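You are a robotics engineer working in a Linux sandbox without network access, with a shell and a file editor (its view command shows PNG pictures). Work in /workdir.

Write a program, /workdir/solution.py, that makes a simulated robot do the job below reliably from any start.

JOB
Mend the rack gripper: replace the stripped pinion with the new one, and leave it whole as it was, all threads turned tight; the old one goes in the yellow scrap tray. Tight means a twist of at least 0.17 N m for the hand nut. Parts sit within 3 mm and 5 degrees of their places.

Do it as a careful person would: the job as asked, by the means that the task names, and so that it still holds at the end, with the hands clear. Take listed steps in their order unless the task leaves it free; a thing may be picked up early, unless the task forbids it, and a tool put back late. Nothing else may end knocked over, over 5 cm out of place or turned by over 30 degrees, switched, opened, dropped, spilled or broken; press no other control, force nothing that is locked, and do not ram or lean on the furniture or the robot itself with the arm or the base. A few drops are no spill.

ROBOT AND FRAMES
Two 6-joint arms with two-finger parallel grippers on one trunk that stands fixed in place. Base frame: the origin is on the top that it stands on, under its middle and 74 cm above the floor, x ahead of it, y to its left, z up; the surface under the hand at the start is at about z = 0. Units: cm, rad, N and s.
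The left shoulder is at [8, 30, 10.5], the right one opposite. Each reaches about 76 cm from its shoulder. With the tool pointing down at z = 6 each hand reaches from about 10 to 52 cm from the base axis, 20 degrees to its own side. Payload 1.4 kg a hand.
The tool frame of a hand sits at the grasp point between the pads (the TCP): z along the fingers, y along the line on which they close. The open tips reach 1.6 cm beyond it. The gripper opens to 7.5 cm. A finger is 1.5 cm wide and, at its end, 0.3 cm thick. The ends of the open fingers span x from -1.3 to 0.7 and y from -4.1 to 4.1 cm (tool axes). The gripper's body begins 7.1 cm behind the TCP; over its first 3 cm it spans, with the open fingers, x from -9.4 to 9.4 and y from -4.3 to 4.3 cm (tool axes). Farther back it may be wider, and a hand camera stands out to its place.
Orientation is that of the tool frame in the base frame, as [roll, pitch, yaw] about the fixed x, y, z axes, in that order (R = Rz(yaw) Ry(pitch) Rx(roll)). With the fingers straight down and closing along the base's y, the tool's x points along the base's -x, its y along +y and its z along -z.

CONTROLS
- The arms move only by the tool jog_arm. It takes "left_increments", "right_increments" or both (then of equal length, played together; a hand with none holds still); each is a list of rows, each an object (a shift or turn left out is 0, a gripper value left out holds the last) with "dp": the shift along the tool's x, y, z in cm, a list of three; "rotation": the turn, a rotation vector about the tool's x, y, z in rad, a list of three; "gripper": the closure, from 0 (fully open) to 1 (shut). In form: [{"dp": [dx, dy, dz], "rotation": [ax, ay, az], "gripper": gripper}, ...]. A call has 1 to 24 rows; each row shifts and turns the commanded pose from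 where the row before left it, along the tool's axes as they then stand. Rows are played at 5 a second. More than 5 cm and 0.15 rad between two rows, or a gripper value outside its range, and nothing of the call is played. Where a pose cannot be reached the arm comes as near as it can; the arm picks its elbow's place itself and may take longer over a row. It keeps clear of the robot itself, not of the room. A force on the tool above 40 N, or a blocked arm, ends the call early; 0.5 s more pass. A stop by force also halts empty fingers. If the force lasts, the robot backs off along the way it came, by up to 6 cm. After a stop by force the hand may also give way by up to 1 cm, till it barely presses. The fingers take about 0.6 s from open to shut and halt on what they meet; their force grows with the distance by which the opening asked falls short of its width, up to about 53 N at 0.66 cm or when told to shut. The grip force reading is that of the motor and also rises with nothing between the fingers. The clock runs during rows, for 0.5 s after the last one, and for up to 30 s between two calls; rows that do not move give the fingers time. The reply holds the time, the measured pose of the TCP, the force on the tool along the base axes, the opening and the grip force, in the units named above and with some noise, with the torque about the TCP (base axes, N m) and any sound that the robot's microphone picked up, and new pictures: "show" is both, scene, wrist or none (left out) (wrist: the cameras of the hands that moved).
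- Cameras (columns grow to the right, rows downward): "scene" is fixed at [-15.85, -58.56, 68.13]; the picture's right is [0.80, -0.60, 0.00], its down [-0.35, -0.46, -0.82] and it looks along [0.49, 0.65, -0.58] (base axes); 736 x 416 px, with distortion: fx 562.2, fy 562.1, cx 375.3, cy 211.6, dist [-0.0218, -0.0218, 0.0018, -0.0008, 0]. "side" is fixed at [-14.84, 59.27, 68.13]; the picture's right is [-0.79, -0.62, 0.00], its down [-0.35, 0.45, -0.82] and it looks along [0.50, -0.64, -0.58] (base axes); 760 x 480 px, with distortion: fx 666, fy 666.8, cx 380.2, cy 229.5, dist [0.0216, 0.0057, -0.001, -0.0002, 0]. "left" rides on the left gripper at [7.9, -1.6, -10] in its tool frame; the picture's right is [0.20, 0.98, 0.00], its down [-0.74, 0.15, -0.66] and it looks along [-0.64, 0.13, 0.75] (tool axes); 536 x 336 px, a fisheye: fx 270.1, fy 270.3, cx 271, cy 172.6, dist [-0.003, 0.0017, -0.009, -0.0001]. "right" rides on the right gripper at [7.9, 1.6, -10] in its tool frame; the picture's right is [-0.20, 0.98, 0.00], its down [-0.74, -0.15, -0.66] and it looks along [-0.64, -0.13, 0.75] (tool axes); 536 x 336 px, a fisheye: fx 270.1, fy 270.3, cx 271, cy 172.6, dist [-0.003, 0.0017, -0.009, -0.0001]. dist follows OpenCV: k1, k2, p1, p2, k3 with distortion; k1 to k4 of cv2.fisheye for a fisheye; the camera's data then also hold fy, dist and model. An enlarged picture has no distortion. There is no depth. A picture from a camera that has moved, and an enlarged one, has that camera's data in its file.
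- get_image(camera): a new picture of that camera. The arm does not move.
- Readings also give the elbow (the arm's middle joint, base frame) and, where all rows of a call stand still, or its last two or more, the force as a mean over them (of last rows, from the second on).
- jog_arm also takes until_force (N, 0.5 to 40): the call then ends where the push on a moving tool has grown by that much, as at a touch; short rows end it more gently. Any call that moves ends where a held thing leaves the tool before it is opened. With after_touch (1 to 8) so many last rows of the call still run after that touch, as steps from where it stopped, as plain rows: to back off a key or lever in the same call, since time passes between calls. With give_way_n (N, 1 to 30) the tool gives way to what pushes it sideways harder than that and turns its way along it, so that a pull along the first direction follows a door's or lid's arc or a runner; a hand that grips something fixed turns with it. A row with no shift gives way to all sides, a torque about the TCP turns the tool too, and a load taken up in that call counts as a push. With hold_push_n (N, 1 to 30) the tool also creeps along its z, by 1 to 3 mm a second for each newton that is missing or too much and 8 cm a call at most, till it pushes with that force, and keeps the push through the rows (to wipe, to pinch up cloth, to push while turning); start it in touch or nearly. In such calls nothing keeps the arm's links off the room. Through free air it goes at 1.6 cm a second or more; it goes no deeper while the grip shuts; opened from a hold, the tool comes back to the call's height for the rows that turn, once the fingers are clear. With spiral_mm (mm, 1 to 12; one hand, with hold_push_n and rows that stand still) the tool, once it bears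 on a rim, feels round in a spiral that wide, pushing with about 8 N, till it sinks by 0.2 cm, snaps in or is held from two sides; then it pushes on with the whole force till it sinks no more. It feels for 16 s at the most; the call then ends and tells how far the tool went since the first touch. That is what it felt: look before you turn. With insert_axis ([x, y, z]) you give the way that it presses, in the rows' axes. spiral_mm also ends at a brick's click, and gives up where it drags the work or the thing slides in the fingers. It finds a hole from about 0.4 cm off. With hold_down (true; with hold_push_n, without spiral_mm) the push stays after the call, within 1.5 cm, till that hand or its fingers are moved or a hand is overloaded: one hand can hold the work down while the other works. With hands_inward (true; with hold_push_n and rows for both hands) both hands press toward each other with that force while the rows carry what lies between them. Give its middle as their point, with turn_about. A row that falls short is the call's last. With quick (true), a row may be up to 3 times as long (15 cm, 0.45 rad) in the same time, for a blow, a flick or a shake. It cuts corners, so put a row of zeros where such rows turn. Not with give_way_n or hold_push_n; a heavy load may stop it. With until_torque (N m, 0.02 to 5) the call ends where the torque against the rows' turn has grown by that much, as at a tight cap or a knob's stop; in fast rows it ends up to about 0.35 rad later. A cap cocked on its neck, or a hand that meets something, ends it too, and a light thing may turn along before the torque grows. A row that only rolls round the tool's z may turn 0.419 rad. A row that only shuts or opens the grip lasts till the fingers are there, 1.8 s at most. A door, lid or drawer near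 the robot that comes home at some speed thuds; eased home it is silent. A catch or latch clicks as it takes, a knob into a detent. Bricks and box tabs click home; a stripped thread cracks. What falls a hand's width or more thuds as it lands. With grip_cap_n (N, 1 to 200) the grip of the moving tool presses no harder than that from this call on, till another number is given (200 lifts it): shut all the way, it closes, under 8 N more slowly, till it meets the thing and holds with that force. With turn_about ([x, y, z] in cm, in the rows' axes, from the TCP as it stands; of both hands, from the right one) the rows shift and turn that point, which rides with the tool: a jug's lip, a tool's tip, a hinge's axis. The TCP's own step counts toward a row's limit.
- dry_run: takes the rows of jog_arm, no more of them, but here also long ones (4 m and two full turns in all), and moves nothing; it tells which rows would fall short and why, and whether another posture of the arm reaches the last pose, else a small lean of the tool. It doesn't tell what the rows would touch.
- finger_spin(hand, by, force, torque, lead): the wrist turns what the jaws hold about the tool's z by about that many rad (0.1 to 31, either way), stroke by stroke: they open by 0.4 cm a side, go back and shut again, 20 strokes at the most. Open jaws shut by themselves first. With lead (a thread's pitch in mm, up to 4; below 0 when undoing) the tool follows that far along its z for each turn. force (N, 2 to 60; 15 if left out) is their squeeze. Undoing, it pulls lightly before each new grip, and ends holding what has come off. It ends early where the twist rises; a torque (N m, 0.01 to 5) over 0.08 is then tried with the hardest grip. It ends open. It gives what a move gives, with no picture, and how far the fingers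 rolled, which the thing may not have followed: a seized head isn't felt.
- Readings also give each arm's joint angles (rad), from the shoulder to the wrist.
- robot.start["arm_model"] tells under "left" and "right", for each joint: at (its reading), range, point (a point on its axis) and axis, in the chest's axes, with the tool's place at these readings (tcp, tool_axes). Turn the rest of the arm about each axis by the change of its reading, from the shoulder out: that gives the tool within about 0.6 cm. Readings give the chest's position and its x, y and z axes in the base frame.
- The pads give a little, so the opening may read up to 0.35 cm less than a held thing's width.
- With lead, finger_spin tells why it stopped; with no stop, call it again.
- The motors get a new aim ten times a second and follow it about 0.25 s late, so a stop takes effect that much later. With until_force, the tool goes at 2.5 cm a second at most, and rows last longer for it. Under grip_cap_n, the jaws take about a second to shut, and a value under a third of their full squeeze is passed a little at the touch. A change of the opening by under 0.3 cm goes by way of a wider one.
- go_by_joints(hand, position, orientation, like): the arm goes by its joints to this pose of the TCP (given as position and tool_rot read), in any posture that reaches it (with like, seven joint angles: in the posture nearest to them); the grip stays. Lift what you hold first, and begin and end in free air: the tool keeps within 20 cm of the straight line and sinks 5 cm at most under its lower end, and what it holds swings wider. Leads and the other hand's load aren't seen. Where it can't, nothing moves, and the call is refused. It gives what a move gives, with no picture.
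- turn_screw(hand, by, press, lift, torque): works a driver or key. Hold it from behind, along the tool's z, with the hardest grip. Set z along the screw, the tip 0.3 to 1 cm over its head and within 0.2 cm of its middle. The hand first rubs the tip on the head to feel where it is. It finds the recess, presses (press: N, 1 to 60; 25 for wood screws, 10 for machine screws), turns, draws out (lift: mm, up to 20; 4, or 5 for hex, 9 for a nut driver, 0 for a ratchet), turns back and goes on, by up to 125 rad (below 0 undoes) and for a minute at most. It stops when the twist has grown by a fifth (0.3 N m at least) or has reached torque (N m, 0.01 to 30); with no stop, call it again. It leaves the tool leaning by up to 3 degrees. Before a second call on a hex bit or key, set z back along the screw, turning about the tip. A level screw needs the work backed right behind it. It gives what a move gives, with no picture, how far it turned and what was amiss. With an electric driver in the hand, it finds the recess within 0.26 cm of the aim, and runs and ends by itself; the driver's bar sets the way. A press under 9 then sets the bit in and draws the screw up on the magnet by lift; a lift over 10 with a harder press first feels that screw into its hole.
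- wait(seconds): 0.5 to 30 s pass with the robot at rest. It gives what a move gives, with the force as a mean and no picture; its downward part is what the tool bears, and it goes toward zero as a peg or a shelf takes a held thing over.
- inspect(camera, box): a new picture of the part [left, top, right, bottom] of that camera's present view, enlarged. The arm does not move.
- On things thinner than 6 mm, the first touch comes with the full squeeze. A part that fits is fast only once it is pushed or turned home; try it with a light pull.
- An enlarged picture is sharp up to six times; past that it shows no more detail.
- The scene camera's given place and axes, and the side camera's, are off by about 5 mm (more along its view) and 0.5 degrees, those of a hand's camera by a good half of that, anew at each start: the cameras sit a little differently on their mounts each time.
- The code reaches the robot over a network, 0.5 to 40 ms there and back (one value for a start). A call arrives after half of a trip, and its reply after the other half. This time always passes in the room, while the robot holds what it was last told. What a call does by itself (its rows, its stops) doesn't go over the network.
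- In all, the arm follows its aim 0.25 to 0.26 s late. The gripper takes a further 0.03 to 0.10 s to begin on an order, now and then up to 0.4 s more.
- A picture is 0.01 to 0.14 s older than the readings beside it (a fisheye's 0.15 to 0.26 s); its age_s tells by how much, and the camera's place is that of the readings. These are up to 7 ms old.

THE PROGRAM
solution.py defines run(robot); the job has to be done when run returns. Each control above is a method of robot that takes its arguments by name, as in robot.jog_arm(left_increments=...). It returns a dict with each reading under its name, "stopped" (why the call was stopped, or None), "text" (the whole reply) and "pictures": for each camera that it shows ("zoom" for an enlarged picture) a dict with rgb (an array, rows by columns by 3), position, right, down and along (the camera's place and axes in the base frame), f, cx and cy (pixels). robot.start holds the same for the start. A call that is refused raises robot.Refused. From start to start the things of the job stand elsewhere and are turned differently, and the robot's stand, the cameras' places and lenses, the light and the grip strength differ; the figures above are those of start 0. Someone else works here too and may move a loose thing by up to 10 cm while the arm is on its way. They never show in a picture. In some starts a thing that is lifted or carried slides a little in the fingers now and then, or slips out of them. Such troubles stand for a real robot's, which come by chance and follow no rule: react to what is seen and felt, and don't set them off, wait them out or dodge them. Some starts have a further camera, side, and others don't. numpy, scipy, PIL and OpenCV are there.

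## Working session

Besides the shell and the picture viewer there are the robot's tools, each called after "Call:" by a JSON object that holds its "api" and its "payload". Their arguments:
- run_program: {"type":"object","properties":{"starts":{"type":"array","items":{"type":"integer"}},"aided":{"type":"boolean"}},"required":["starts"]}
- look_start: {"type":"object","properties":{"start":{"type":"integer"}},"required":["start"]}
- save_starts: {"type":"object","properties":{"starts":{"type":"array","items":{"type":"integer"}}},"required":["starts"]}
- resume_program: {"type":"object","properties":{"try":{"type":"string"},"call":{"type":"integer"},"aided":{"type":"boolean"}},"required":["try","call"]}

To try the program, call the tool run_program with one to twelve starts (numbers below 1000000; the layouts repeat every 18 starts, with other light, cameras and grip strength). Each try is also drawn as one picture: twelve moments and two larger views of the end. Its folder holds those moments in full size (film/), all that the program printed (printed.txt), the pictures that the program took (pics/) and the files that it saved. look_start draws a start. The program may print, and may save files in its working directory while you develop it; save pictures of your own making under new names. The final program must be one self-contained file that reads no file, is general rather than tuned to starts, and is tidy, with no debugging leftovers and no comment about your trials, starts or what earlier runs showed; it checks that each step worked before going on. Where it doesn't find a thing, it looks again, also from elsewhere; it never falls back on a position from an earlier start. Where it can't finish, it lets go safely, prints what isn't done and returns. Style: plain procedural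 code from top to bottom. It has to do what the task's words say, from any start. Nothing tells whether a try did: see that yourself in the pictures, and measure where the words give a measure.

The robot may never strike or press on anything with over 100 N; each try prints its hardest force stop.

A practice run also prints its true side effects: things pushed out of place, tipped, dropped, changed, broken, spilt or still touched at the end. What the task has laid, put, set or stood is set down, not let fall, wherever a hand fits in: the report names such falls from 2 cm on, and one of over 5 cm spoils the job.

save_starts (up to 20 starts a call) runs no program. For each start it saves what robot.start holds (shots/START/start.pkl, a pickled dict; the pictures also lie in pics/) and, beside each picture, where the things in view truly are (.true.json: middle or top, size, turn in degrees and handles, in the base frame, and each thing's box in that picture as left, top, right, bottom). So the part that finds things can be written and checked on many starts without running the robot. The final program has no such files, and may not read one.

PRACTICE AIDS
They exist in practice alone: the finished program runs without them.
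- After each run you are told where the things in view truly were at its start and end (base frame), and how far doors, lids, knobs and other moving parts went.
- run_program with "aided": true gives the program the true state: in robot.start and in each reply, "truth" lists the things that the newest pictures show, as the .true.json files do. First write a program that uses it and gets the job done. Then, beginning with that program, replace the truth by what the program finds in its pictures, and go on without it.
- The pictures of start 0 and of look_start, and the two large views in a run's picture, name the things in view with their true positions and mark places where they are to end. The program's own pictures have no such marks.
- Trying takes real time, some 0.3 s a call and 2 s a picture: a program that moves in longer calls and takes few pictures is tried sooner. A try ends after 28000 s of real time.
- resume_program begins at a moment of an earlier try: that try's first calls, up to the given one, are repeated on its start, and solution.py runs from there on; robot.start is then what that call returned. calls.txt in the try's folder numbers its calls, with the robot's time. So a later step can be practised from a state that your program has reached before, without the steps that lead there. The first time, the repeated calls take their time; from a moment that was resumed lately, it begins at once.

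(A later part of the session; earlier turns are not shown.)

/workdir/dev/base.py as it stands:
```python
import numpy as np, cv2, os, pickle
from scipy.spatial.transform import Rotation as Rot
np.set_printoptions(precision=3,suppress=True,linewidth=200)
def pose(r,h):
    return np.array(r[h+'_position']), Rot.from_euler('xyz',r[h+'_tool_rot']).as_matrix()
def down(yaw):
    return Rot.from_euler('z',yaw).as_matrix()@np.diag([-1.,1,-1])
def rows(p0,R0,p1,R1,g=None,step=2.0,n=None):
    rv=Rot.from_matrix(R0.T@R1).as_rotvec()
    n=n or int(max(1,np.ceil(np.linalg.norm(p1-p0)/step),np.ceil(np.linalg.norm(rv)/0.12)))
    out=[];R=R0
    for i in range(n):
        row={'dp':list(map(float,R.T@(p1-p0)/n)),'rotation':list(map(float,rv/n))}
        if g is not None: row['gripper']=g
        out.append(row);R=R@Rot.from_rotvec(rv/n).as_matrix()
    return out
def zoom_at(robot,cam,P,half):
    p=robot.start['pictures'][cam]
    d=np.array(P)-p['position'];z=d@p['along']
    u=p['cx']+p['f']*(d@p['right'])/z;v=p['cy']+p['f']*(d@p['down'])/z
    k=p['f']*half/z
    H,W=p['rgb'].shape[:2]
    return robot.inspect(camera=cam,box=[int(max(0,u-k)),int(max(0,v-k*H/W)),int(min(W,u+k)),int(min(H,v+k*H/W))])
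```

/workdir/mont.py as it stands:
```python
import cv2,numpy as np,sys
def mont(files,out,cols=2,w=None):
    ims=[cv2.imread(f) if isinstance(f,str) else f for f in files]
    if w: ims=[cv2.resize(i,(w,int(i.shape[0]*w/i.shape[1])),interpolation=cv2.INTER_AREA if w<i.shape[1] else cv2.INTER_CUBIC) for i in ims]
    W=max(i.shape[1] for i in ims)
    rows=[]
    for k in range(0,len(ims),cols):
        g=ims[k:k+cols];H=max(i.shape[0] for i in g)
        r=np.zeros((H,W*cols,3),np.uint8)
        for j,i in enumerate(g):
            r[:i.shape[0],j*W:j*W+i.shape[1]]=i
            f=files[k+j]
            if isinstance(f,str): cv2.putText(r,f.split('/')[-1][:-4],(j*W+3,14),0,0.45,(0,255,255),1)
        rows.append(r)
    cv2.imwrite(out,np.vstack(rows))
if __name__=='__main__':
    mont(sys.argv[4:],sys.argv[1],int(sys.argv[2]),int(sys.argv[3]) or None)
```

Call:
{"api": "run_program", "payload": {"starts": [13], "aided": true}}

```text
start 13: the program ran to its end; ended at 124 s after 150 calls; force stops 0; side effects: none; picture: runs/004_start13/film.png
truly, at the start (base frame, cm): finger rack middle [29.7, 6.8, 7.0], turned -90.0 degrees; finger rack middle [28.3, 3.2, 7.0], turned 90.0 degrees; new pinion middle [29.1, 23.7, 1.2], turned -11.0 degrees; gear cover middle [29.0, 5.0, 5.6], turned -90.0 degrees; hand nut middle [25.7, 5.0, 6.6], turned -90.0 degrees; hand nut middle [32.3, 5.0, 6.6], turned -90.0 degrees; stripped pinion middle [29.0, 5.0, 5.3], turned -90.0 degrees; yellow scrap tray top [18.9, -17.3, 0.4], turned -75.0 degrees; scrap tray middle [18.9, -17.3, 1.5], turned -75.0 degrees; gripper housing middle [29.0, 5.0, 3.6], turned -90.0 degrees; parts bin middle [62.0, -47.0, 6.3], turned -94.0 degrees; leaflet middle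 [62.6, -2.1, 13.3], turned -88.0 degrees; steel parts dish middle [63.0, 55.0, 2.1], turned -90.0 degrees
truly, at the end (base frame, cm): finger rack middle [29.7, 6.8, 7.0], turned -90.0 degrees; finger rack middle [28.3, 3.2, 7.0], turned 90.0 degrees; new pinion middle [29.1, 23.7, 1.2], turned -11.0 degrees; gear cover middle [29.0, 5.0, 5.6], turned -90.0 degrees; hand nut middle [25.7, 5.0, 6.6], turned -90.0 degrees; hand nut middle [32.3, 5.0, 6.6], turned -90.0 degrees; stripped pinion middle [29.0, 5.0, 5.3], turned -90.0 degrees; yellow scrap tray top [18.9, -17.3, 0.4], turned -75.0 degrees; scrap tray middle [18.9, -17.3, 1.5], turned -75.0 degrees; gripper housing middle [29.0, 5.0, 3.6], turned -90.0 degrees; parts bin middle [62.0, -47.0, 6.3], turned -94.0 degrees; steel parts dish middle [63.0, 55.0, 2.1], turned -90.0 degrees; leaflet middle [62.6, -2.1, 13.3], turned -88.0 degrees
```

```bash
cd /workdir; ls runs/004*/pics/*.png | xargs -n1 basename | tr '\n' ' '
```

```text
000_left.png 000_right.png 000_scene.png 000_side.png 001_zoom.png 002_zoom.png 004_zoom.png 005_zoom.png 007_zoom.png 010_zoom.png 012_zoom.png 014_zoom.png 016_zoom.png 019_zoom.png 021_zoom.png 023_zoom.png 025_zoom.png 028_zoom.png 032_zoom.png 034_zoom.png 036_zoom.png 039_zoom.png 041_zoom.png 043_zoom.png 046_zoom.png 050_zoom.png 053_zoom.png 056_zoom.png 060_zoom.png 063_zoom.png 065_zoom.png 068_zoom.png 070_zoom.png 072_zoom.png 076_zoom.png 078_zoom.png 080_zoom.png 083_zoom.png 084_zoom.png 085_zoom.png 088_zoom.png 089_zoom.png 092_zoom.png 094_zoom.png 096_zoom.png 098_zoom.png 101_zoom.png 103_zoom.png 105_zoom.png 107_zoom.png 110_zoom.png 112_zoom.png 116_zoom.png 118_zoom.png 120_zoom.png 123_zoom.png 125_zoom.png 127_zoom.png 130_zoom.png 134_zoom.png 137_zoom.png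 140_zoom.png 144_zoom.png 147_zoom.png 149_zoom.png 152_zoom.png 154_zoom.png 156_zoom.png 160_zoom.png 162_zoom.png 164_zoom.png 167_zoom.png 168_zoom.png 169_zoom.png 
```

```bash
cd /workdir/runs/004*/pics; python3 /workdir/mont.py /workdir/v/a.png 2 760 001_zoom.png 002_zoom.png 004_zoom.png 005_zoom.png 168_zoom.png 169_zoom.png;  python3 /workdir/mont.py /workdir/v/b.png 3 0 007_zoom.png 010_zoom.png 019_zoom.png 076_zoom.png 080_zoom.png 083_zoom.png; python3 -c "
import cv2
for n in ['007','076','001','002']: print(cv2.imread(n+'_zoom.png').shape)"; cat 007_zoom.json 076_zoom.json
```

```text
(536, 536, 3)
(536, 536, 3)
(416, 736, 3)
(479, 760, 3)
{"position": [21.07, 3.44, 23.63], "right": [-0.2008, 0.9795, -0.0149], "down": [0.7428, 0.1622, 0.6496], "along": [0.6387, 0.1194, -0.7601], "f": 392.1, "cx": 270.2, "cy": 386.5, "age_s": 0.174}{"position": [19.9, 17.38, 22.96], "right": [-0.3013, 0.9531, -0.0273], "down": [0.707, 0.2426, 0.6643], "along": [0.6398, 0.1808, -0.747], "f": 666.5, "cx": 270.7, "cy": 302.9, "age_s": 0.197}
```

View /workdir/v/a.png

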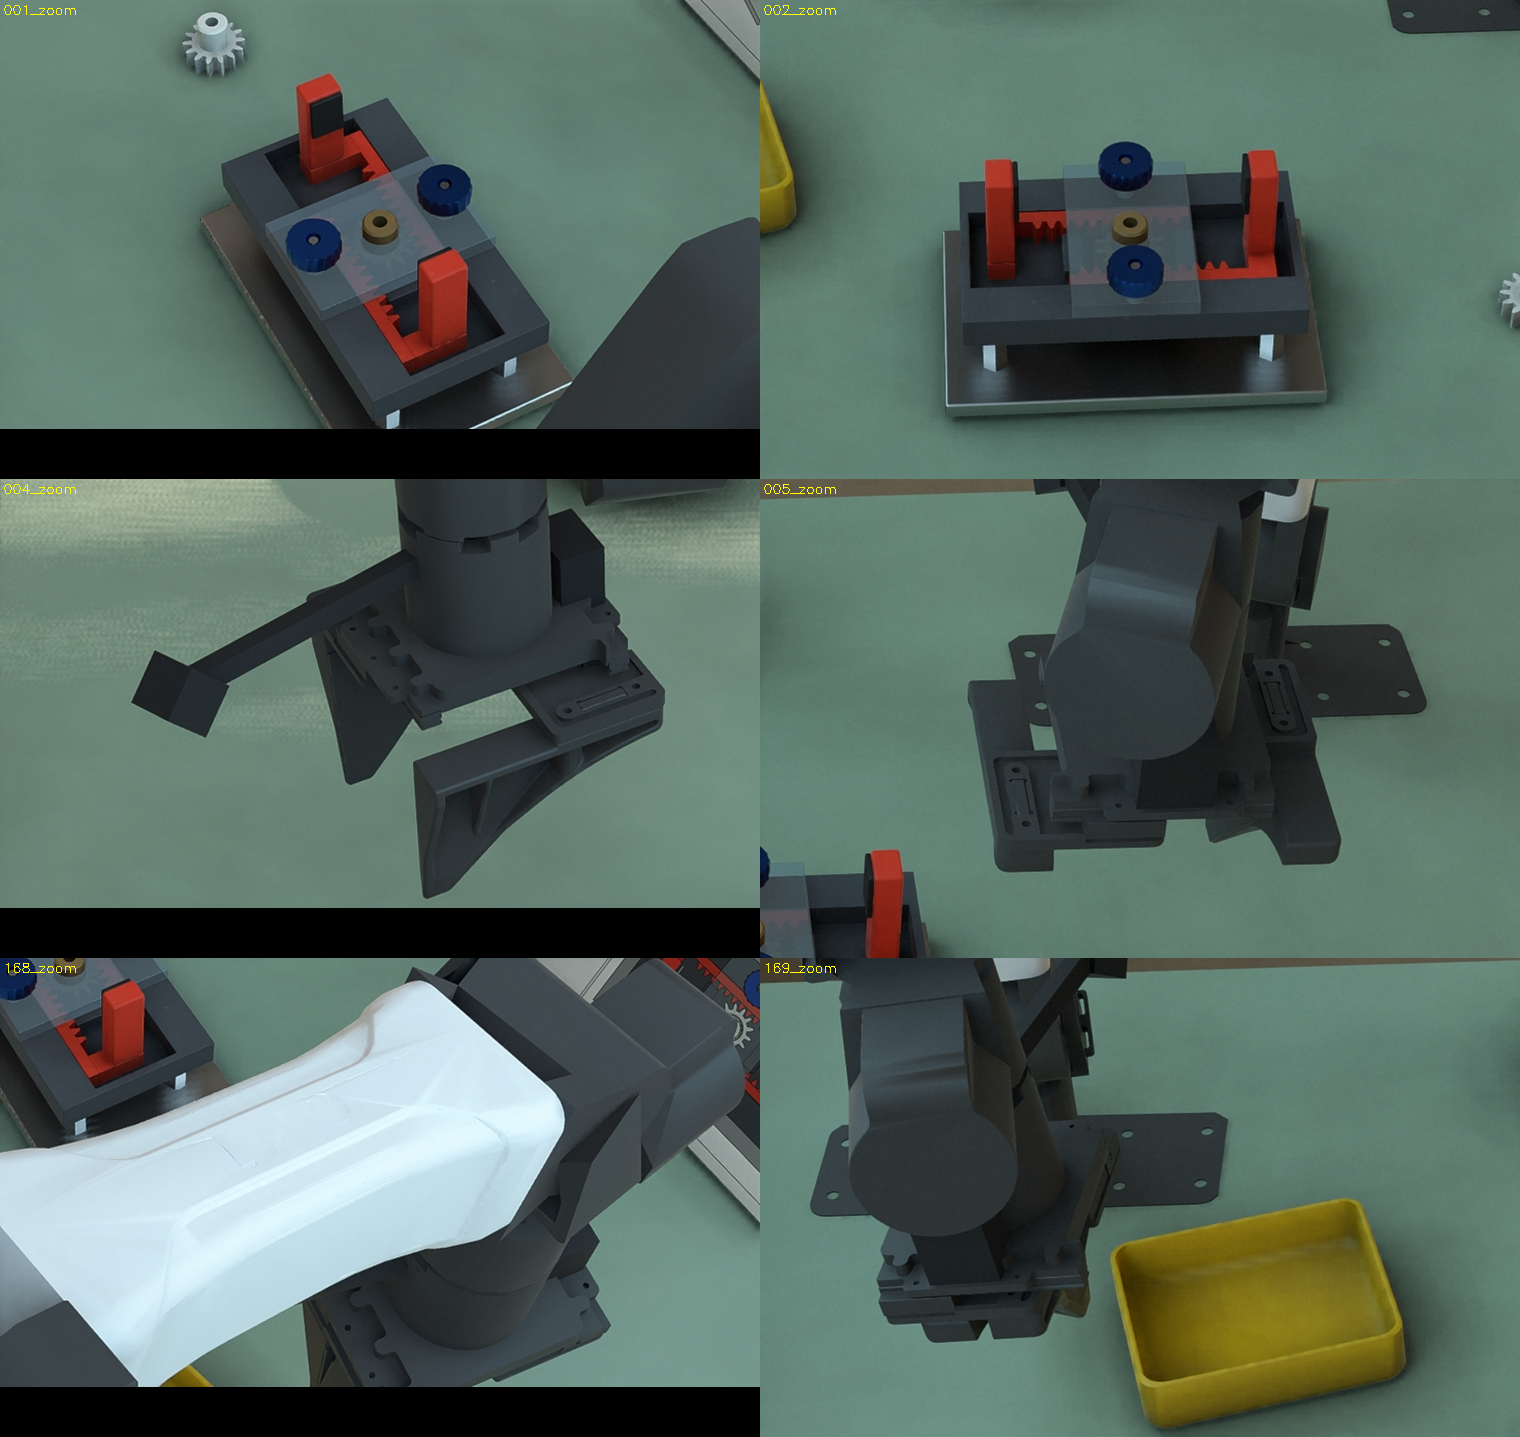

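View /workdir/v/b.png

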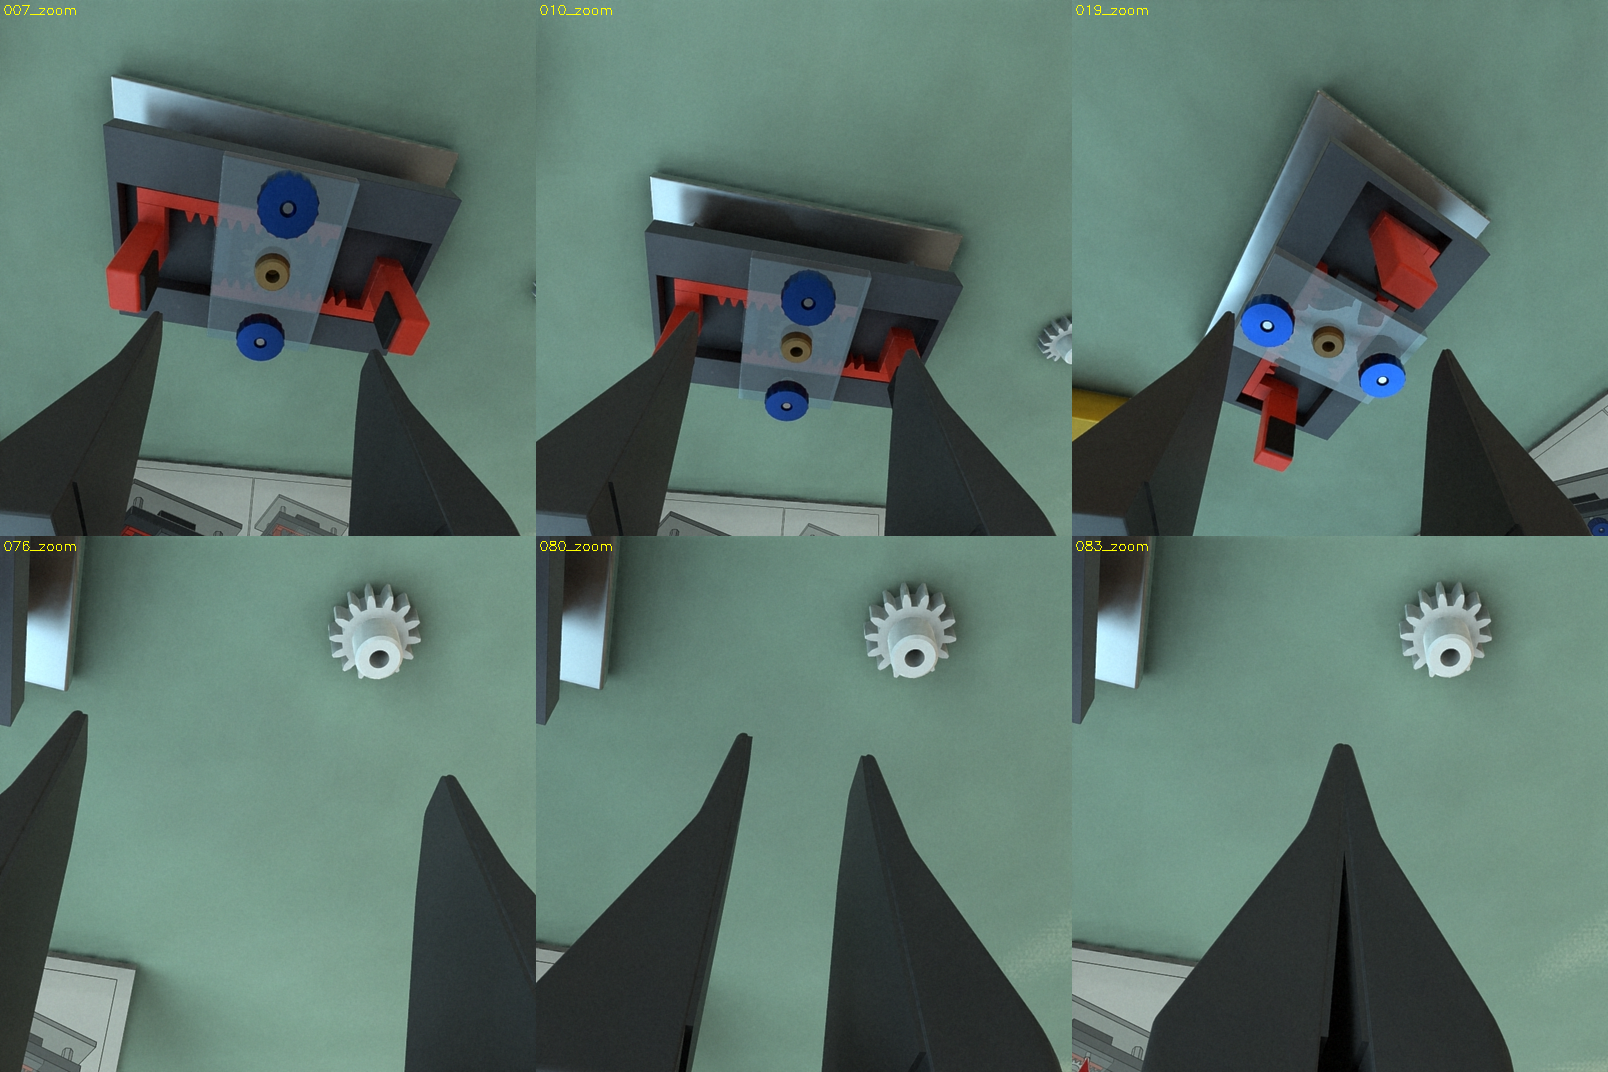

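```bash
cd /workdir; cat > dev/t1.py <<'E'
import sys; sys.path.insert(0,'/workdir/dev')
from base import *
log,st=pickle.load(open('runs/004_start13/log.pkl','rb'))
for e in log:
    if 'cmd' in e:
        h=e['kind'];p,R=pose(e['r'],h)
        print(h,e['cmd'][0],p-e['cmd'][0],np.degrees(Rot.from_matrix(R@e['cmd'][1].T).as_rotvec()),e['r'][h+'_joint angles'],e['r']['stopped'])
def bp(p,u,v,z):
    d=p['along']+p['right']*(u-p['cx'])/p['f']+p['down']*(v-p['cy'])/p['f']
    return p['position']+d*(z-p['position'][2])/d[2]
p=log[1]['pic']
c=(bp(p,1126-760,160,7.2)+bp(p,1135-760,265,7.2))/2;c[2]=0
print(bp(p,1126-760,160,7.2)-c)
for n,(u,v,z) in dict(tl=(959,183,5.2),tr=(1288,171,5.2),bl=(964,322,5.2),br=(1308,310,5.2),ptl=(968,214,5.2),ptr=(1283,203,5.2),pbl=(972,290,5.2),pbr=(1294,279,5.2),cbl=(1071,303,6),cbr=(1201,298,6),basel=(946,403,.6),baser=(1327,393,.6)).items(): print(n,bp(p,u-760,v,z)-c)
E
python3 dev/t1.py
```

```text
left [29.   5.  13.5] [-0.09  0.03  0.08] [-0.893  0.344 -0.089] [0.735, 0.379, 0.0, 1.332, 1.426, 1.555, 0.731] None
left [25.  5. 13.] [ 0.07 -0.14 -0.06] [-0.089  1.089 -0.205] [0.813, 0.286, 0.0, 1.482, 1.384, 1.555, 0.81] None
left [29.   5.  13.5] [-0.09 -0.09  0.15] [-0.379 -0.089  0.252] [0.803, 0.435, 0.0, 1.248, 1.454, 1.567, 0.208] None
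left [25.699  7.259 13.   ] [ 0.221 -0.049 -0.2  ] [ 0.417  0.548 -0.206] [0.82, 0.293, 0.0, 1.477, 1.384, 1.567, 0.215] None
left [29.   5.  13.5] [0.01 0.07 0.09] [-0.258 -0.127  0.768] [0.866, 0.426, 0.0, 1.262, 1.449, 1.569, -0.323] None
left [27.551  8.728 13.   ] [ 0.029 -0.228 -0.15 ] [0.363 0.486 0.254] [0.834, 0.291, 0.0, 1.478, 1.382, 1.569, -0.361] None
left [29.   5.  13.5] [0.04 0.18 0.06] [-0.216  0.084  0.539] [0.92, 0.363, 0.0, 1.353, 1.424, 1.567, -0.869] None
left [29.909  8.895 13.   ] [-0.049 -0.275 -0.2  ] [0.39  0.415 0.139] [0.843, 0.286, 0.0, 1.485, 1.381, 1.571, -0.955] None
left [29.   5.  13.5] [ 0.02  0.13 -0.05] [-0.232  0.083  0.768] [0.949, 0.284, 0.0, 1.461, 1.393, 1.569, -1.337] None
left [31.665  7.983 13.   ] [ 0.005 -0.213 -0.26 ] [0.518 0.582 0.253] [0.841, 0.279, 0.0, 1.496, 1.379, 1.569, -1.454] None
left [29.   5.  13.5] [ 0.06 -0.23 -0.3 ] [ 0.342  0.578 -0.541] [0.705, 0.316, 0.0, 1.429, 1.407, 1.569, 1.295] None
left [25.699  2.741 13.   ] [ 0.161 -0.041 -0.19 ] [ 0.435  0.643 -0.197] [0.812, 0.281, 0.0, 1.494, 1.381, 1.567, 1.407] None
left [29.   5.  13.5] [-0.91 -0.49 -0.21] [-2.292 -0.522  5.984] [0.791, 0.442, 0.0, 1.255, 1.525, 1.644, 0.899] None
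left [29.   5.  13.5] [-0.5  -0.43 -0.55] [-0.987 -0.452  5.817] [0.698, 0.246, 0.0, 1.539, 1.23, 1.459, 0.806] None
left [29.   5.  13.5] [-0.69 -0.27 -0.32] [-1.683 -1.117  5.952] [0.698, 0.428, 0.0, 1.306, 1.48, 1.456, 0.796] None
left [29.   5.  13.5] [-0.48 -0.35 -0.52] [-1.633  0.205  5.522] [0.791, 0.257, 0.0, 1.499, 1.274, 1.667, 0.885] None
left [28.   5.  13.2] [-0.23 -0.39 -0.66] [-1.148 -0.688  5.699] [0.759, 0.323, 0.0, 1.445, 1.349, 1.564, 0.859] None
left [28.   5.  13.2] [-0.78 -0.36 -0.31] [-1.864 -1.244  5.858] [0.77, 0.293, 0.0, 1.47, 1.342, 1.564, 0.871] None
left [28.   5.  13.2] [-0.55 -0.12 -0.22] [-1.862 -1.3    5.8  ] [0.759, 0.291, 0.0, 1.468, 1.344, 1.564, 0.86] None
left [28.   5.  13.2] [-0.52 -0.65 -0.72] [-1.153 -0.575  5.815] [0.77, 0.325, 0.0, 1.445, 1.351, 1.564, 0.871] None
left [28.   5.  13.2] [-0.49 -0.55 -0.4 ] [-1.264 -0.639  5.929] [0.766, 0.318, 0.0, 1.443, 1.356, 1.564, 0.869] None
left [28.   5.  13.2] [-0.69 -0.35 -1.01] [-0.875 -0.39   5.933] [0.766, 0.316, 0.0, 1.47, 1.34, 1.564, 0.869] None
left [21.   5.  13.5] [-0.38 -1.05 -0.49] [-1.171 -0.228  5.418] [0.929, 0.161, 0.0, 1.632, 1.33, 1.564, 1.025] None
left [21.  13.  13.5] [-1.31 -1.36 -0.66] [-1.261 -0.696  5.871] [0.777, -0.091, 0.0, 1.897, 1.311, 1.564, 0.878] None
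left [29.  13.  13.5] [-1.54 -0.28 -0.63] [-1.361 -0.988  5.866] [0.572, 0.112, 0.0, 1.691, 1.311, 1.56, 0.675] None
left [17.   5.  10.5] [-0.42 -1.63  0.02] [-2.419 -0.519  5.525] [1.045, 0.079, 0.0, 1.822, 1.201, 1.559, 1.143] None
right [29.   5.  13.5] [ 0.03 -3.74  0.16] [0.893 0.002 0.32 ] [0.846, 0.585, 0.0, 1.019, 1.525, 1.56, 0.841] None
right [25.  5. 13.] [ 0.16 -3.68 -0.36] [0.09  0.573 0.32 ] [0.923, 0.483, 0.0, 1.218, 1.445, 1.562, 0.918] None
right [29.   5.  13.5] [-0.99 -3.7  -0.09] [ 0.972 -0.223 -7.295] [0.908, 0.613, 0.0, 0.984, 1.529, 1.566, 0.435] None
right [25.699  2.741 13.   ] [-0.819 -3.321 -0.64 ] [ 0.029  0.352 -6.785] [0.942, 0.463, 0.0, 1.26, 1.422, 1.566, 0.461] None
right [29.   5.  13.5] [-0.75 -4.01 -0.29] [ 0.945 -0.416 -7.643] [0.958, 0.625, 0.0, 0.969, 1.529, 1.567, -0.106] None
right [27.551  1.272 13.   ] [-1.211 -3.422 -0.65 ] [-0.065  0.131 -7.472] [0.953, 0.463, 0.0, 1.26, 1.421, 1.569, -0.115] None
right [29.   5.  13.5] [-0.67 -3.91 -0.15] [ 1.078 -0.556 -7.764] [1.018, 0.578, 0.0, 1.04, 1.503, 1.571, -0.648] None
right [29.909  1.105 13.   ] [-1.259 -3.705 -0.74 ] [ 0.109  0.042 -7.243] [0.96, 0.456, 0.0, 1.274, 1.412, 1.571, -0.712] None
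right [29.   5.  13.5] [-0.73 -3.97 -0.31] [ 0.867 -0.457 -7.475] [1.052, 0.496, 0.0, 1.176, 1.454, 1.571, -1.117] None
right [31.665  2.017 13.   ] [-1.235 -3.977 -0.71 ] [ 0.014 -0.018 -7.071] [0.965, 0.445, 0.0, 1.286, 1.41, 1.571, -1.211] None
right [29.   5.  13.5] [-0.69 -3.71 -0.84] [-0.128  0.171 -6.451] [0.836, 0.44, 0.0, 1.278, 1.426, 1.569, 1.546] None
right [25.699  7.259 13.   ] [-0.329 -3.409 -0.64 ] [ 0.258  0.091 -6.623] [0.937, 0.436, 0.0, 1.297, 1.405, 1.567, 1.653] None
right [29.   5.  13.5] [-0.76 -3.72 -0.88] [-0.374 -0.091 -7.311] [0.824, 0.415, 0.0, 1.326, 1.283, 1.491, 0.956] None
right [29.   5.  13.5] [-0.8  -3.98 -0.39] [ 6.873 -0.709 -6.998] [0.862, 0.564, 0.0, 1.073, 1.525, 1.592, 0.984] None
right [29.   5.  13.5] [-0.74 -3.78 -1.07] [ 5.235 -0.418 -7.406] [0.787, 0.555, 0.0, 1.152, 1.454, 1.396, 0.908] None
right [29.   5.  13.5] [-0.69 -3.8  -0.86] [ 6.35   0.085 -6.834] [0.88, 0.361, 0.0, 1.381, 1.23, 1.632, 1.002] None
right [28.   5.  13.2] [-0.5  -3.73 -0.88] [ 5.56  -0.743 -6.999] [0.852, 0.428, 0.0, 1.312, 1.316, 1.522, 0.974] None
right [28.   5.  13.2] [-0.9  -3.67 -0.3 ] [ 6.438 -1.38  -7.133] [0.859, 0.401, 0.0, 1.328, 1.307, 1.522, 0.986] None
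right [28.   5.  13.2] [-0.91 -3.49 -0.9 ] [ 5.567 -0.631 -7.062] [0.862, 0.426, 0.0, 1.316, 1.314, 1.522, 0.988] None
right [28.   5.  13.2] [-0.77 -3.85 -0.39] [ 6.548 -1.489 -6.896] [0.853, 0.398, 0.0, 1.337, 1.302, 1.522, 0.976] None
right [28.   5.  13.2] [-0.62 -3.69 -0.07] [ 6.605 -1.495 -6.952] [0.853, 0.405, 0.0, 1.312, 1.314, 1.522, 0.977] None
right [28.   5.  13.2] [-0.8  -3.89 -0.74] [ 6.058 -1.054 -6.866] [0.853, 0.407, 0.0, 1.339, 1.302, 1.522, 0.976] None
right [21.   5.  13.5] [-0.65 -2.74 -0.82] [ 5.814 -0.345 -6.789] [1.019, 0.284, 0.0, 1.497, 1.267, 1.527, 1.14] None
right [21.  -3.  13.5] [-1.7  -2.65 -1.57] [ 5.674 -0.759 -7.17 ] [0.908, 0.01, 0.0, 1.841, 1.201, 1.525, 1.033] None
right [29.  -3.  13.5] [-1.92 -3.81 -1.54] [ 6.205 -1.429 -7.246] [0.696, 0.176, 0.0, 1.656, 1.216, 1.51, 0.826] None
right [17.   5.  10.5] [-0.94 -2.45 -0.49] [ 5.985 -0.361 -6.903] [1.131, 0.215, 0.0, 1.693, 1.136, 1.538, 1.253] None
[-3.299  0.007  7.2  ]
tl [-4.225 -7.603  5.2  ]
tr [-4.301  7.589  5.2  ]
bl [ 4.445 -7.509  5.2  ]
br [4.444 7.527 5.2  ]
ptl [-2.191 -7.223  5.2  ]
ptr [-2.222  7.137  5.2  ]
pbl [ 2.551 -7.127  5.2  ]
pbr [2.556 7.119 5.2  ]
cbl [ 4.291 -2.839  6.   ]
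cbr [4.261 2.826 6.   ]
basel [ 5.006 -8.44   0.6  ]
baser [5.222 8.546 0.6  ]
```

```bash
cd /workdir; cat > dev/core.py <<'E'
import numpy as np, cv2, pickle
from scipy.spatial.transform import Rotation as Rot
from scipy.spatial import ConvexHull
from scipy.ndimage import gaussian_filter1d
np.set_printoptions(precision=3,suppress=True,linewidth=200)
def frame(p=(0,0,0),R=None):
    T=np.eye(4);T[:3,3]=p
    if R is not None:T[:3,:3]=R
    return T
def rot(v): return Rot.from_rotvec(v).as_matrix()
def inv(T): return frame(-T[:3,:3].T@T[:3,3],T[:3,:3].T)
def apply(T,P): return np.asarray(P,float)@T[:3,:3].T+T[:3,3]
def rotvec(R): return Rot.from_matrix(R).as_rotvec()
def gap(A,B): return np.r_[A[:3,3]-B[:3,3],rotvec(A[:3,:3]@B[:3,:3].T)]
def show(d): return np.r_[d[:3],np.degrees(d[3:6])]
def cam_frame(p):
    u,_,vt=np.linalg.svd(np.c_[p['right'],p['down'],p['along']])
    return frame(p['position'],u@vt)
def tool_frame(r,h): return frame(r[h+'_position'],Rot.from_euler('xyz',r[h+'_tool_rot']).as_matrix())
J6=[0,1,3,4,5,6]
def arm_model(st,h):
    m=st['arm_model'][h];c=np.array(st['chest position'])
    ax=np.array(m['axis'])[J6];ax/=np.linalg.norm(ax,axis=1)[:,None]
    u,_,vt=np.linalg.svd(np.array(m['tool_axes']).T)
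    return dict(at=np.array(m['at'])[J6],axis=ax,point=np.array(m['point'])[J6]+c,range=np.array(m['range'])[J6],tool=frame(np.array(m['tcp'])+c,u@vt))
def fk(m,q):
    T=np.eye(4);A=[];P=[]
    for a,p,d in zip(m['axis'],m['point'],q-m['at']):
        A.append(T[:3,:3]@a);P.append(apply(T,p))
        R=rot(a*d);T=T@frame(p-R@p,R)
    T=T@m['tool'];A=np.array(A)
    return T,np.r_[np.cross(A,T[:3,3]-np.array(P)).T,A.T]
def ik(m,T,q):
    q=np.array(q,float)
    for i in range(30):
        F,J=fk(m,q);e=gap(T,F)
        if np.abs(e).max()<1e-5:break
        d=np.linalg.solve(J,e);q+=d*min(1,.4/np.abs(d).max())
    return q
def joints(r,h): return np.array(r[h+'_joint angles'])[J6]
def project(p,X): return np.c_[p['cx']+p['f']*X[:,0]/X[:,2],p['cy']+p['f']*X[:,1]/X[:,2]]
def hull(P):
    return np.unique(ConvexHull(P).equations.round(6),axis=0)
def boxpts(x0,x1,y0,y1,z0,z1): return np.array([[x,y,z] for x in(x0,x1) for y in(y0,y1) for z in(z0,z1)],float)
def ringpts(c,r,z,n=16):
    a=np.arange(n)*2*np.pi/n
    return np.c_[c[0]+r*np.cos(a),c[1]+r*np.sin(a),np.full(n,z)]
def hidden(P,eye,solids,eps=0.04):
    out=np.zeros(len(P),bool);D=eye-P;D/=np.linalg.norm(D,axis=1)[:,None]
    for E in solids:
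        s=P@E[:,:3].T+E[:,3]+eps;k=D@E[:,:3].T
        k=np.where(np.abs(k)<1e-9,1e-9,k);t=-s/k
        lo=np.where(k<0,t,-np.inf).max(1);hi=np.where(k>0,t,np.inf).min(1)
        out|=(lo<hi)&(hi>0)
    return out
def find_edges(img,uv,n,half):
    s=np.arange(-half-2,half+2.01,.5);t=np.c_[-n[:,1],n[:,0]]
    prof=0
    for k in(-1.2,0,1.2):
        g=(uv+k*t)[:,None,:]+s[None,:,None]*n[:,None,:]
        prof=prof+cv2.remap(img,g[...,0].astype('f4'),g[...,1].astype('f4'),cv2.INTER_LINEAR,borderMode=cv2.BORDER_REPLICATE)/3
    g=np.linalg.norm(gaussian_filter1d(prof,1.5,axis=1,order=1),axis=2)*2
    peak=np.zeros_like(g,bool);peak[:,4:-4]=(g[:,4:-4]>=g[:,3:-5])&(g[:,4:-4]>g[:,5:-3])
    sc=np.where(peak,np.sqrt(g)*np.exp(-.5*(s/(.7*half))**2),0)
    i=np.clip(sc.argmax(1),1,len(s)-2);r=np.arange(len(uv))
    a,b,c=g[r,i-1],g[r,i],g[r,i+1]
    off=s[i]+.25*(a-c)/np.minimum(a-2*b+c,-1e-9)
    return off,np.where(sc.max(1)>0,b,0)
E
cat > dev/fitdims.py <<'E'
import sys; sys.path.insert(0,'/workdir/dev')
from core import *
from scipy.optimize import least_squares
log,st=pickle.load(open('runs/004_start13/log.pkl','rb'))
H=np.array([29,5,0.])
D0=dict(hx=4.35,hy=7.55,px=2.37,py=7.15,hz=3.6,bz=.7,rn=1.25,nz=7.3,fx=.9,fy0=5.2,fy1=6.4,fz=9.9,cx=4.4,cy=2.8,cz=6.,hub=.72,hubz=6.5,bx=5.5,by=8.5)
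def line(a,b,n):
    a=np.array(a,float);b=np.array(b,float);t=(np.arange(n)+.5)/n*.9+.05
    return a+t[:,None]*(b-a),np.tile((b-a)/np.linalg.norm(b-a),(n,1))
def rect(x,y,z,k=3):
    return [line([-x,s*y,z],[x,s*y,z],int(k*8)) for s in(-1,1)]+[line([s*x,-y,z],[s*x,y,z],int(k*14)) for s in(-1,1)]
def circ(c,r,z,n=32):
    P=ringpts(c,r,z,n);d=P-[c[0],c[1],z]
    return P,np.c_[-d[:,1],d[:,0],d[:,2]]/r
def model(d):
    L=[]
    def add(n,ls):
        for l in ls:L.append((n,)+l)
    add('top',rect(d['hx'],d['hy'],5.2));add('bot',rect(d['hx'],d['hy'],d['hz']));add('pocket',rect(d['px'],d['py'],5.2))
    add('base',rect(d['bx'],d['by'],d['bz']));add('cover',rect(d['cx'],d['cy'],d['cz'],1.5))
    add('nut',[circ((s*3.3,0),d['rn'],d['nz']) for s in(-1,1)]);add('hub',[circ((0,0),d['hub'],d['hubz'],16)])
    for s in(-1,1):
        add('fing',[line([x*d['fx'],s*y,5.6],[x*d['fx'],s*y,9.6],10) for x in(-1,1) for y in(d['fy0'],d['fy1'])])
        add('fingt',[line([-.6,s*y,d['fz']],[.6,s*y,d['fz']],5) for y in(d['fy1'],)]+[line([x*d['fx'],s*5.4,d['fz']],[x*d['fx'],s*6.2,d['fz']],4) for x in(-1,1)])
    return np.concatenate([[l[0]]*len(l[1]) for l in L]),np.vstack([l[1] for l in L]),np.vstack([l[2] for l in L])
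def solids(d):
    S=[hull(boxpts(-d['hx'],d['hx'],-d['hy'],d['hy'],d['hz'],5.2)),hull(boxpts(-d['cx'],d['cx'],-d['cy'],d['cy'],5.1,6))]
    for s in(-1,1):
        S+=[hull(boxpts(-d['fx'],d['fx'],s*d['fy0'],s*d['fy1'],4.1,d['fz'])),hull(boxpts(-.75,.75,s*4.95,s*5.3,7.4,9.7)),hull(np.r_[ringpts((s*3.3,0),1.25,6),ringpts((s*3.3,0),1.25,7.3)])]
    return S
def fingers(op):
    return [np.array([[x,s*(op/2+y),z] for x,y,z in [(.9,-.2,1.9),(-1.5,-.2,1.9),(.9,.6,1.9),(-1.5,.6,1.9),(1.2,-.2,-7),(-8,-.2,-7),(1.2,2.4,-7),(-8,2.4,-7)]]) for s in(-1,1)]
def blobs(rgb):
    f=rgb.astype(float)+8
    m=((f[...,2]>1.6*f[...,0])&(f[...,2]>1.35*f[...,1])).astype('u1')
    n,l,s,c=cv2.connectedComponentsWithStats(m)
    i=np.argsort(-s[1:,4])[:2]+1
    return c[i]
views=[]
for e in log:
    if e['kind'].startswith('fing'):continue
    p=e['pic'];C=cam_frame(p);T=inv(C)@frame(H)
    b=blobs(p['rgb']);N=np.array([[-3.3,0,6.9],[3.3,0,6.9]])
    uv=project(p,apply(T,N))
    if len(b)<2:continue
    if (b[1]-b[0])@(uv[1]-uv[0])<0:b=b[::-1]
    piv=apply(T,[0,0,6.9])
    def mk(x): return frame(x[:3]+piv,rot(x[3:]))@frame(-piv)@T
    x=least_squares(lambda x:np.r_[(project(p,apply(mk(x),N))-b).ravel(),x[:3]/1.,x[3:]/.04],np.zeros(6)).x
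    views.append(dict(e=e,T=mk(x),img=np.sqrt(p['rgb'].astype('f4')/255)*255))
d=dict(D0);keys=list(d)
def match(v,d,half):
    nm,P,Tn=model(d);p=v['e']['pic'];T=v['T'];S=solids(d)
    if 'r' in v['e']:
        h=v['e']['kind'];TC=inv(cam_frame(p))@tool_frame(v['e']['r'],h)
        S+=[hull(apply(inv(T)@TC,f)) for f in fingers(7.5)]
    X=apply(T,P);uv=project(p,X);t=project(p,X+.01*Tn@T[:3,:3].T)-uv;t/=np.linalg.norm(t,axis=1)[:,None];n=np.c_[t[:,1],-t[:,0]]
    Hh,W=p['rgb'].shape[:2]
    ok=~hidden(P,inv(T)[:3,3],S)&(uv>4).all(1)&(uv<[W-5,Hh-5]).all(1)
    off,g=find_edges(v['img'],uv,n,half);ok&=g>2.
    v.update(ok=ok,n=n[ok],tgt=(uv+n*off[:,None])[ok],w=np.minimum(g[ok]/8,1),nm=nm[ok])
def res(v,P,T): return ((project(v['e']['pic'],apply(T,P[v['ok']]))-v['tgt'])*v['n']).sum(1)
def pose_step(v,P,c):
    for it in range(3):
        T=v['T'];r=res(v,P,T)
        J=np.array([(res(v,P,T@frame(e[:3],rot(e[3:])))-r)/1e-4 for e in np.eye(6)*1e-4]).T
        w=v['w']/(1+(r/c)**2)
        x=-np.linalg.solve(J.T@(J*w[:,None])+np.diag([1,1,1,300,300,300]),J.T@(w*r));v['T']=T@frame(x[:3],rot(x[3:]))
    return r,J,w
for half in (16,12,8,6,5,4,4,3,3,3,3,3):
    P=model(d)[1];A=np.eye(len(keys))*3.;B=np.zeros(len(keys))
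    dP=[model({**d,k:d[k]+1e-4})[1] for k in keys]
    for v in views:
        match(v,d,half);r,J,w=pose_step(v,P,half/4)
        if half<=6 and np.mean(np.abs(r)<1.5)>.6:
            r=res(v,P,v['T']);K=np.array([(res(v,Q,v['T'])-r)/1e-4 for Q in dP]).T
            K=K-J@np.linalg.solve(J.T@(J*w[:,None]),J.T@(K*w[:,None]))
            A+=K.T@(K*w[:,None]);B+=K.T@(w*r)
    for k in('by',):A[keys.index(k),keys.index(k)]+=1e8
    for k,x in zip(keys,-np.linalg.solve(A,B)):d[k]+=x
print({k:round(float(x),3) for k,x in d.items()})
P=model(d)[1];ims=[];out=[]
for v in views:
    r=res(v,P,v['T']);e=v['e'];p=e['pic'];C=frame(H)@inv(v['T'])
    if 'r' in e:
        TC=inv(cam_frame(p))@tool_frame(e['r'],e['kind']);out.append((e['kind'],e['r'],C,cam_frame(p),np.mean(np.abs(r)<1)))
        print(e['kind'],len(r),'%.2f %.2f'%(np.mean(np.abs(r)<1),np.median(np.abs(r))),show(gap(C@TC,cam_frame(p)@TC)))
    else: print(e['kind'],len(r),np.mean(np.abs(r)<1),show(gap(C,cam_frame(p))))
    im=cv2.resize(p['rgb'][:,:,::-1],None,fx=2,fy=2)
    for u,rr in zip(project(p,apply(v['T'],P[v['ok']])),r):cv2.circle(im,(int(u[0]*2+1),int(u[1]*2+1)),1,(0,255,0) if abs(rr)<1 else (255,0,255),-1)
    ims.append(im)
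for n in np.unique(views[3]['nm']):print(n,np.median(np.concatenate([np.abs(res(v,P,v['T']))[v['nm']==n] for v in views])))
pickle.dump(out,open('dev/poses13.pkl','wb'))
cv2.imwrite('v/a.png',np.hstack([ims[2][100:900,100:1000],ims[8][100:900,100:1000]]))
E
time python3 dev/fitdims.py
```

```text
{'hx': 4.389, 'hy': 7.589, 'px': 2.332, 'py': 7.199, 'hz': 3.673, 'bz': 0.809, 'rn': 1.18, 'nz': 7.292, 'fx': 0.844, 'fy0': 5.175, 'fy1': 6.377, 'fz': 9.894, 'cx': 4.391, 'cy': 2.799, 'cz': 6.009, 'hub': 0.804, 'hubz': 6.456, 'bx': 5.529, 'by': 8.5}
scene 518 0.9324324324324325 [-1.03   0.122  0.816  0.379 -0.493 -0.672]
side 553 0.864376130198915 [-0.332  0.594  0.053 -0.16  -0.035 -0.103]
left 442 0.95 0.21 [-0.142  0.041  0.049  0.825 -2.336 -1.133]
left 378 0.84 0.20 [-0.076  0.052  0.024  0.753 -1.977 -1.131]
left 434 0.94 0.21 [-0.12  -0.121  0.067  0.573 -2.461 -1.102]
left 417 0.96 0.24 [-0.016  0.037  0.043  0.884 -2.668 -1.085]
left 478 0.84 0.29 [ 0.135  0.015  0.122  0.611 -2.026 -0.967]
left 460 0.89 0.24 [ 0.001 -0.07   0.149  0.625 -2.14  -1.362]
left 461 0.88 0.27 [ 0.194 -0.078  0.166  0.334 -2.165 -0.829]
left 452 0.89 0.26 [ 0.065 -0.146  0.186  0.308 -2.28  -1.326]
left 478 0.84 0.40 [ 0.218 -0.202  0.265  0.405 -2.275 -1.054]
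left 495 0.84 0.34 [ 0.071 -0.336  0.316  0.588 -2.214 -1.326]
left 473 0.94 0.35 [-0.301 -0.113  0.097  0.693 -2.128 -1.549]
left 466 0.91 0.24 [-0.236 -0.043  0.038  0.614 -2.363 -1.205]
left 470 0.93 0.23 [-0.278 -0.244  0.05   0.448 -2.484 -1.471]
left 435 0.97 0.19 [-0.288 -0.025  0.051  1.149 -2.611 -1.169]
left 422 0.94 0.24 [-0.247 -0.016  0.016  0.842 -2.763 -1.591]
left 458 0.95 0.33 [-0.248  0.013  0.09   1.059 -2.438 -0.947]
left 433 0.97 0.21 [-0.117 -0.003  0.001  1.122 -2.532 -1.069]
left 429 0.96 0.26 [-0.303 -0.064  0.039  1.024 -2.668 -1.275]
left 432 0.97 0.25 [-0.15   0.065  0.055  1.022 -2.66  -1.023]
left 429 0.97 0.25 [-0.299 -0.078 -0.004  1.074 -2.59  -1.295]
left 430 0.97 0.23 [-0.301 -0.047  0.009  1.057 -2.591 -1.304]
left 419 0.97 0.25 [-0.264 -0.04  -0.002  1.055 -2.632 -1.272]
left 334 0.93 0.18 [-0.179  0.008  0.062  0.711 -2.041 -1.055]
left 105 0.50 0.94 [ 5.5   -1.991 -9.998  0.196 10.015 32.786]
left 419 0.95 0.23 [-0.322  0.052  0.095  1.366 -2.397 -1.234]
left 327 0.93 0.21 [-0.196  0.023  0.066  0.427 -2.137 -1.072]
right 444 0.94 0.23 [-0.395  0.027 -0.08   0.886 -0.447  1.322]
right 430 0.87 0.22 [-0.43   0.022 -0.127  0.898 -0.397  1.499]
right 457 0.91 0.24 [-0.469  0.055 -0.041  0.632 -0.683  1.358]
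right 393 0.76 0.55 [-0.115 -0.093  0.228  0.467  1.704  1.414]
right 430 0.85 0.36 [ 0.027 -0.119 -0.087  0.542 -0.554  1.263]
right 412 0.92 0.30 [-0.143 -0.039 -0.115  0.553 -0.552  1.426]
right 461 0.86 0.33 [ 0.216  0.042 -0.08   0.607 -0.467  1.143]
right 459 0.85 0.33 [ 0.102  0.129 -0.065  0.619 -0.304  1.585]
right 405 0.86 0.34 [ 0.329  0.173 -0.033  0.858 -0.641  0.915]
right 401 0.89 0.36 [ 0.198  0.343 -0.047  0.659 -0.548  1.671]
right 411 0.87 0.22 [-0.589  0.333 -0.048  0.859 -0.059  1.412]
right 397 0.61 0.67 [-0.533 -0.159  0.341  5.444  0.676  2.592]
right 443 0.93 0.20 [-0.586  0.076 -0.115  0.624 -0.897  1.67 ]
right 404 0.92 0.19 [-0.474  0.091 -0.071  0.998 -0.267  1.233]
right 426 0.92 0.25 [-0.514  0.091 -0.072  0.891 -0.675  1.532]
right 443 0.95 0.28 [-0.539  0.002 -0.133  0.515 -0.782  1.512]
right 431 0.94 0.21 [-0.368  0.037 -0.177  0.636 -0.801  1.441]
right 440 0.95 0.24 [-0.627  0.068 -0.068  0.707 -0.996  1.69 ]
right 433 0.96 0.24 [-0.541  0.198 -0.313  0.467 -0.686  1.724]
right 442 0.94 0.25 [-0.411 -0.059 -0.082  0.718 -1.008  1.394]
right 443 0.94 0.23 [-0.441 -0.026 -0.058  0.685 -0.919  1.422]
right 434 0.94 0.26 [-0.447 -0.025 -0.1    0.704 -0.937  1.46 ]
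right 385 0.92 0.18 [-0.481  0.034 -0.128  0.74  -0.253  1.678]
right 33 0.58 0.54 [ 14.72   12.087 -11.73    3.257 -13.515  27.108]
right 378 0.92 0.19 [-0.585  0.111  0.044  0.562 -1.032  1.529]
right 329 0.91 0.21 [-0.492 -0.038 -0.134  0.688 -0.222  1.595]
base 0.3318485885370007
bot 0.17290983560459047
cover 0.20613032731548026
fing 0.476488830044249
hub 0.15100765807771532
nut 0.23769120545361327
pocket 0.28958295712941445
top 0.22182947684930698
real	0m12.418s
user	0m11.788s
sys	0m0.845s
```

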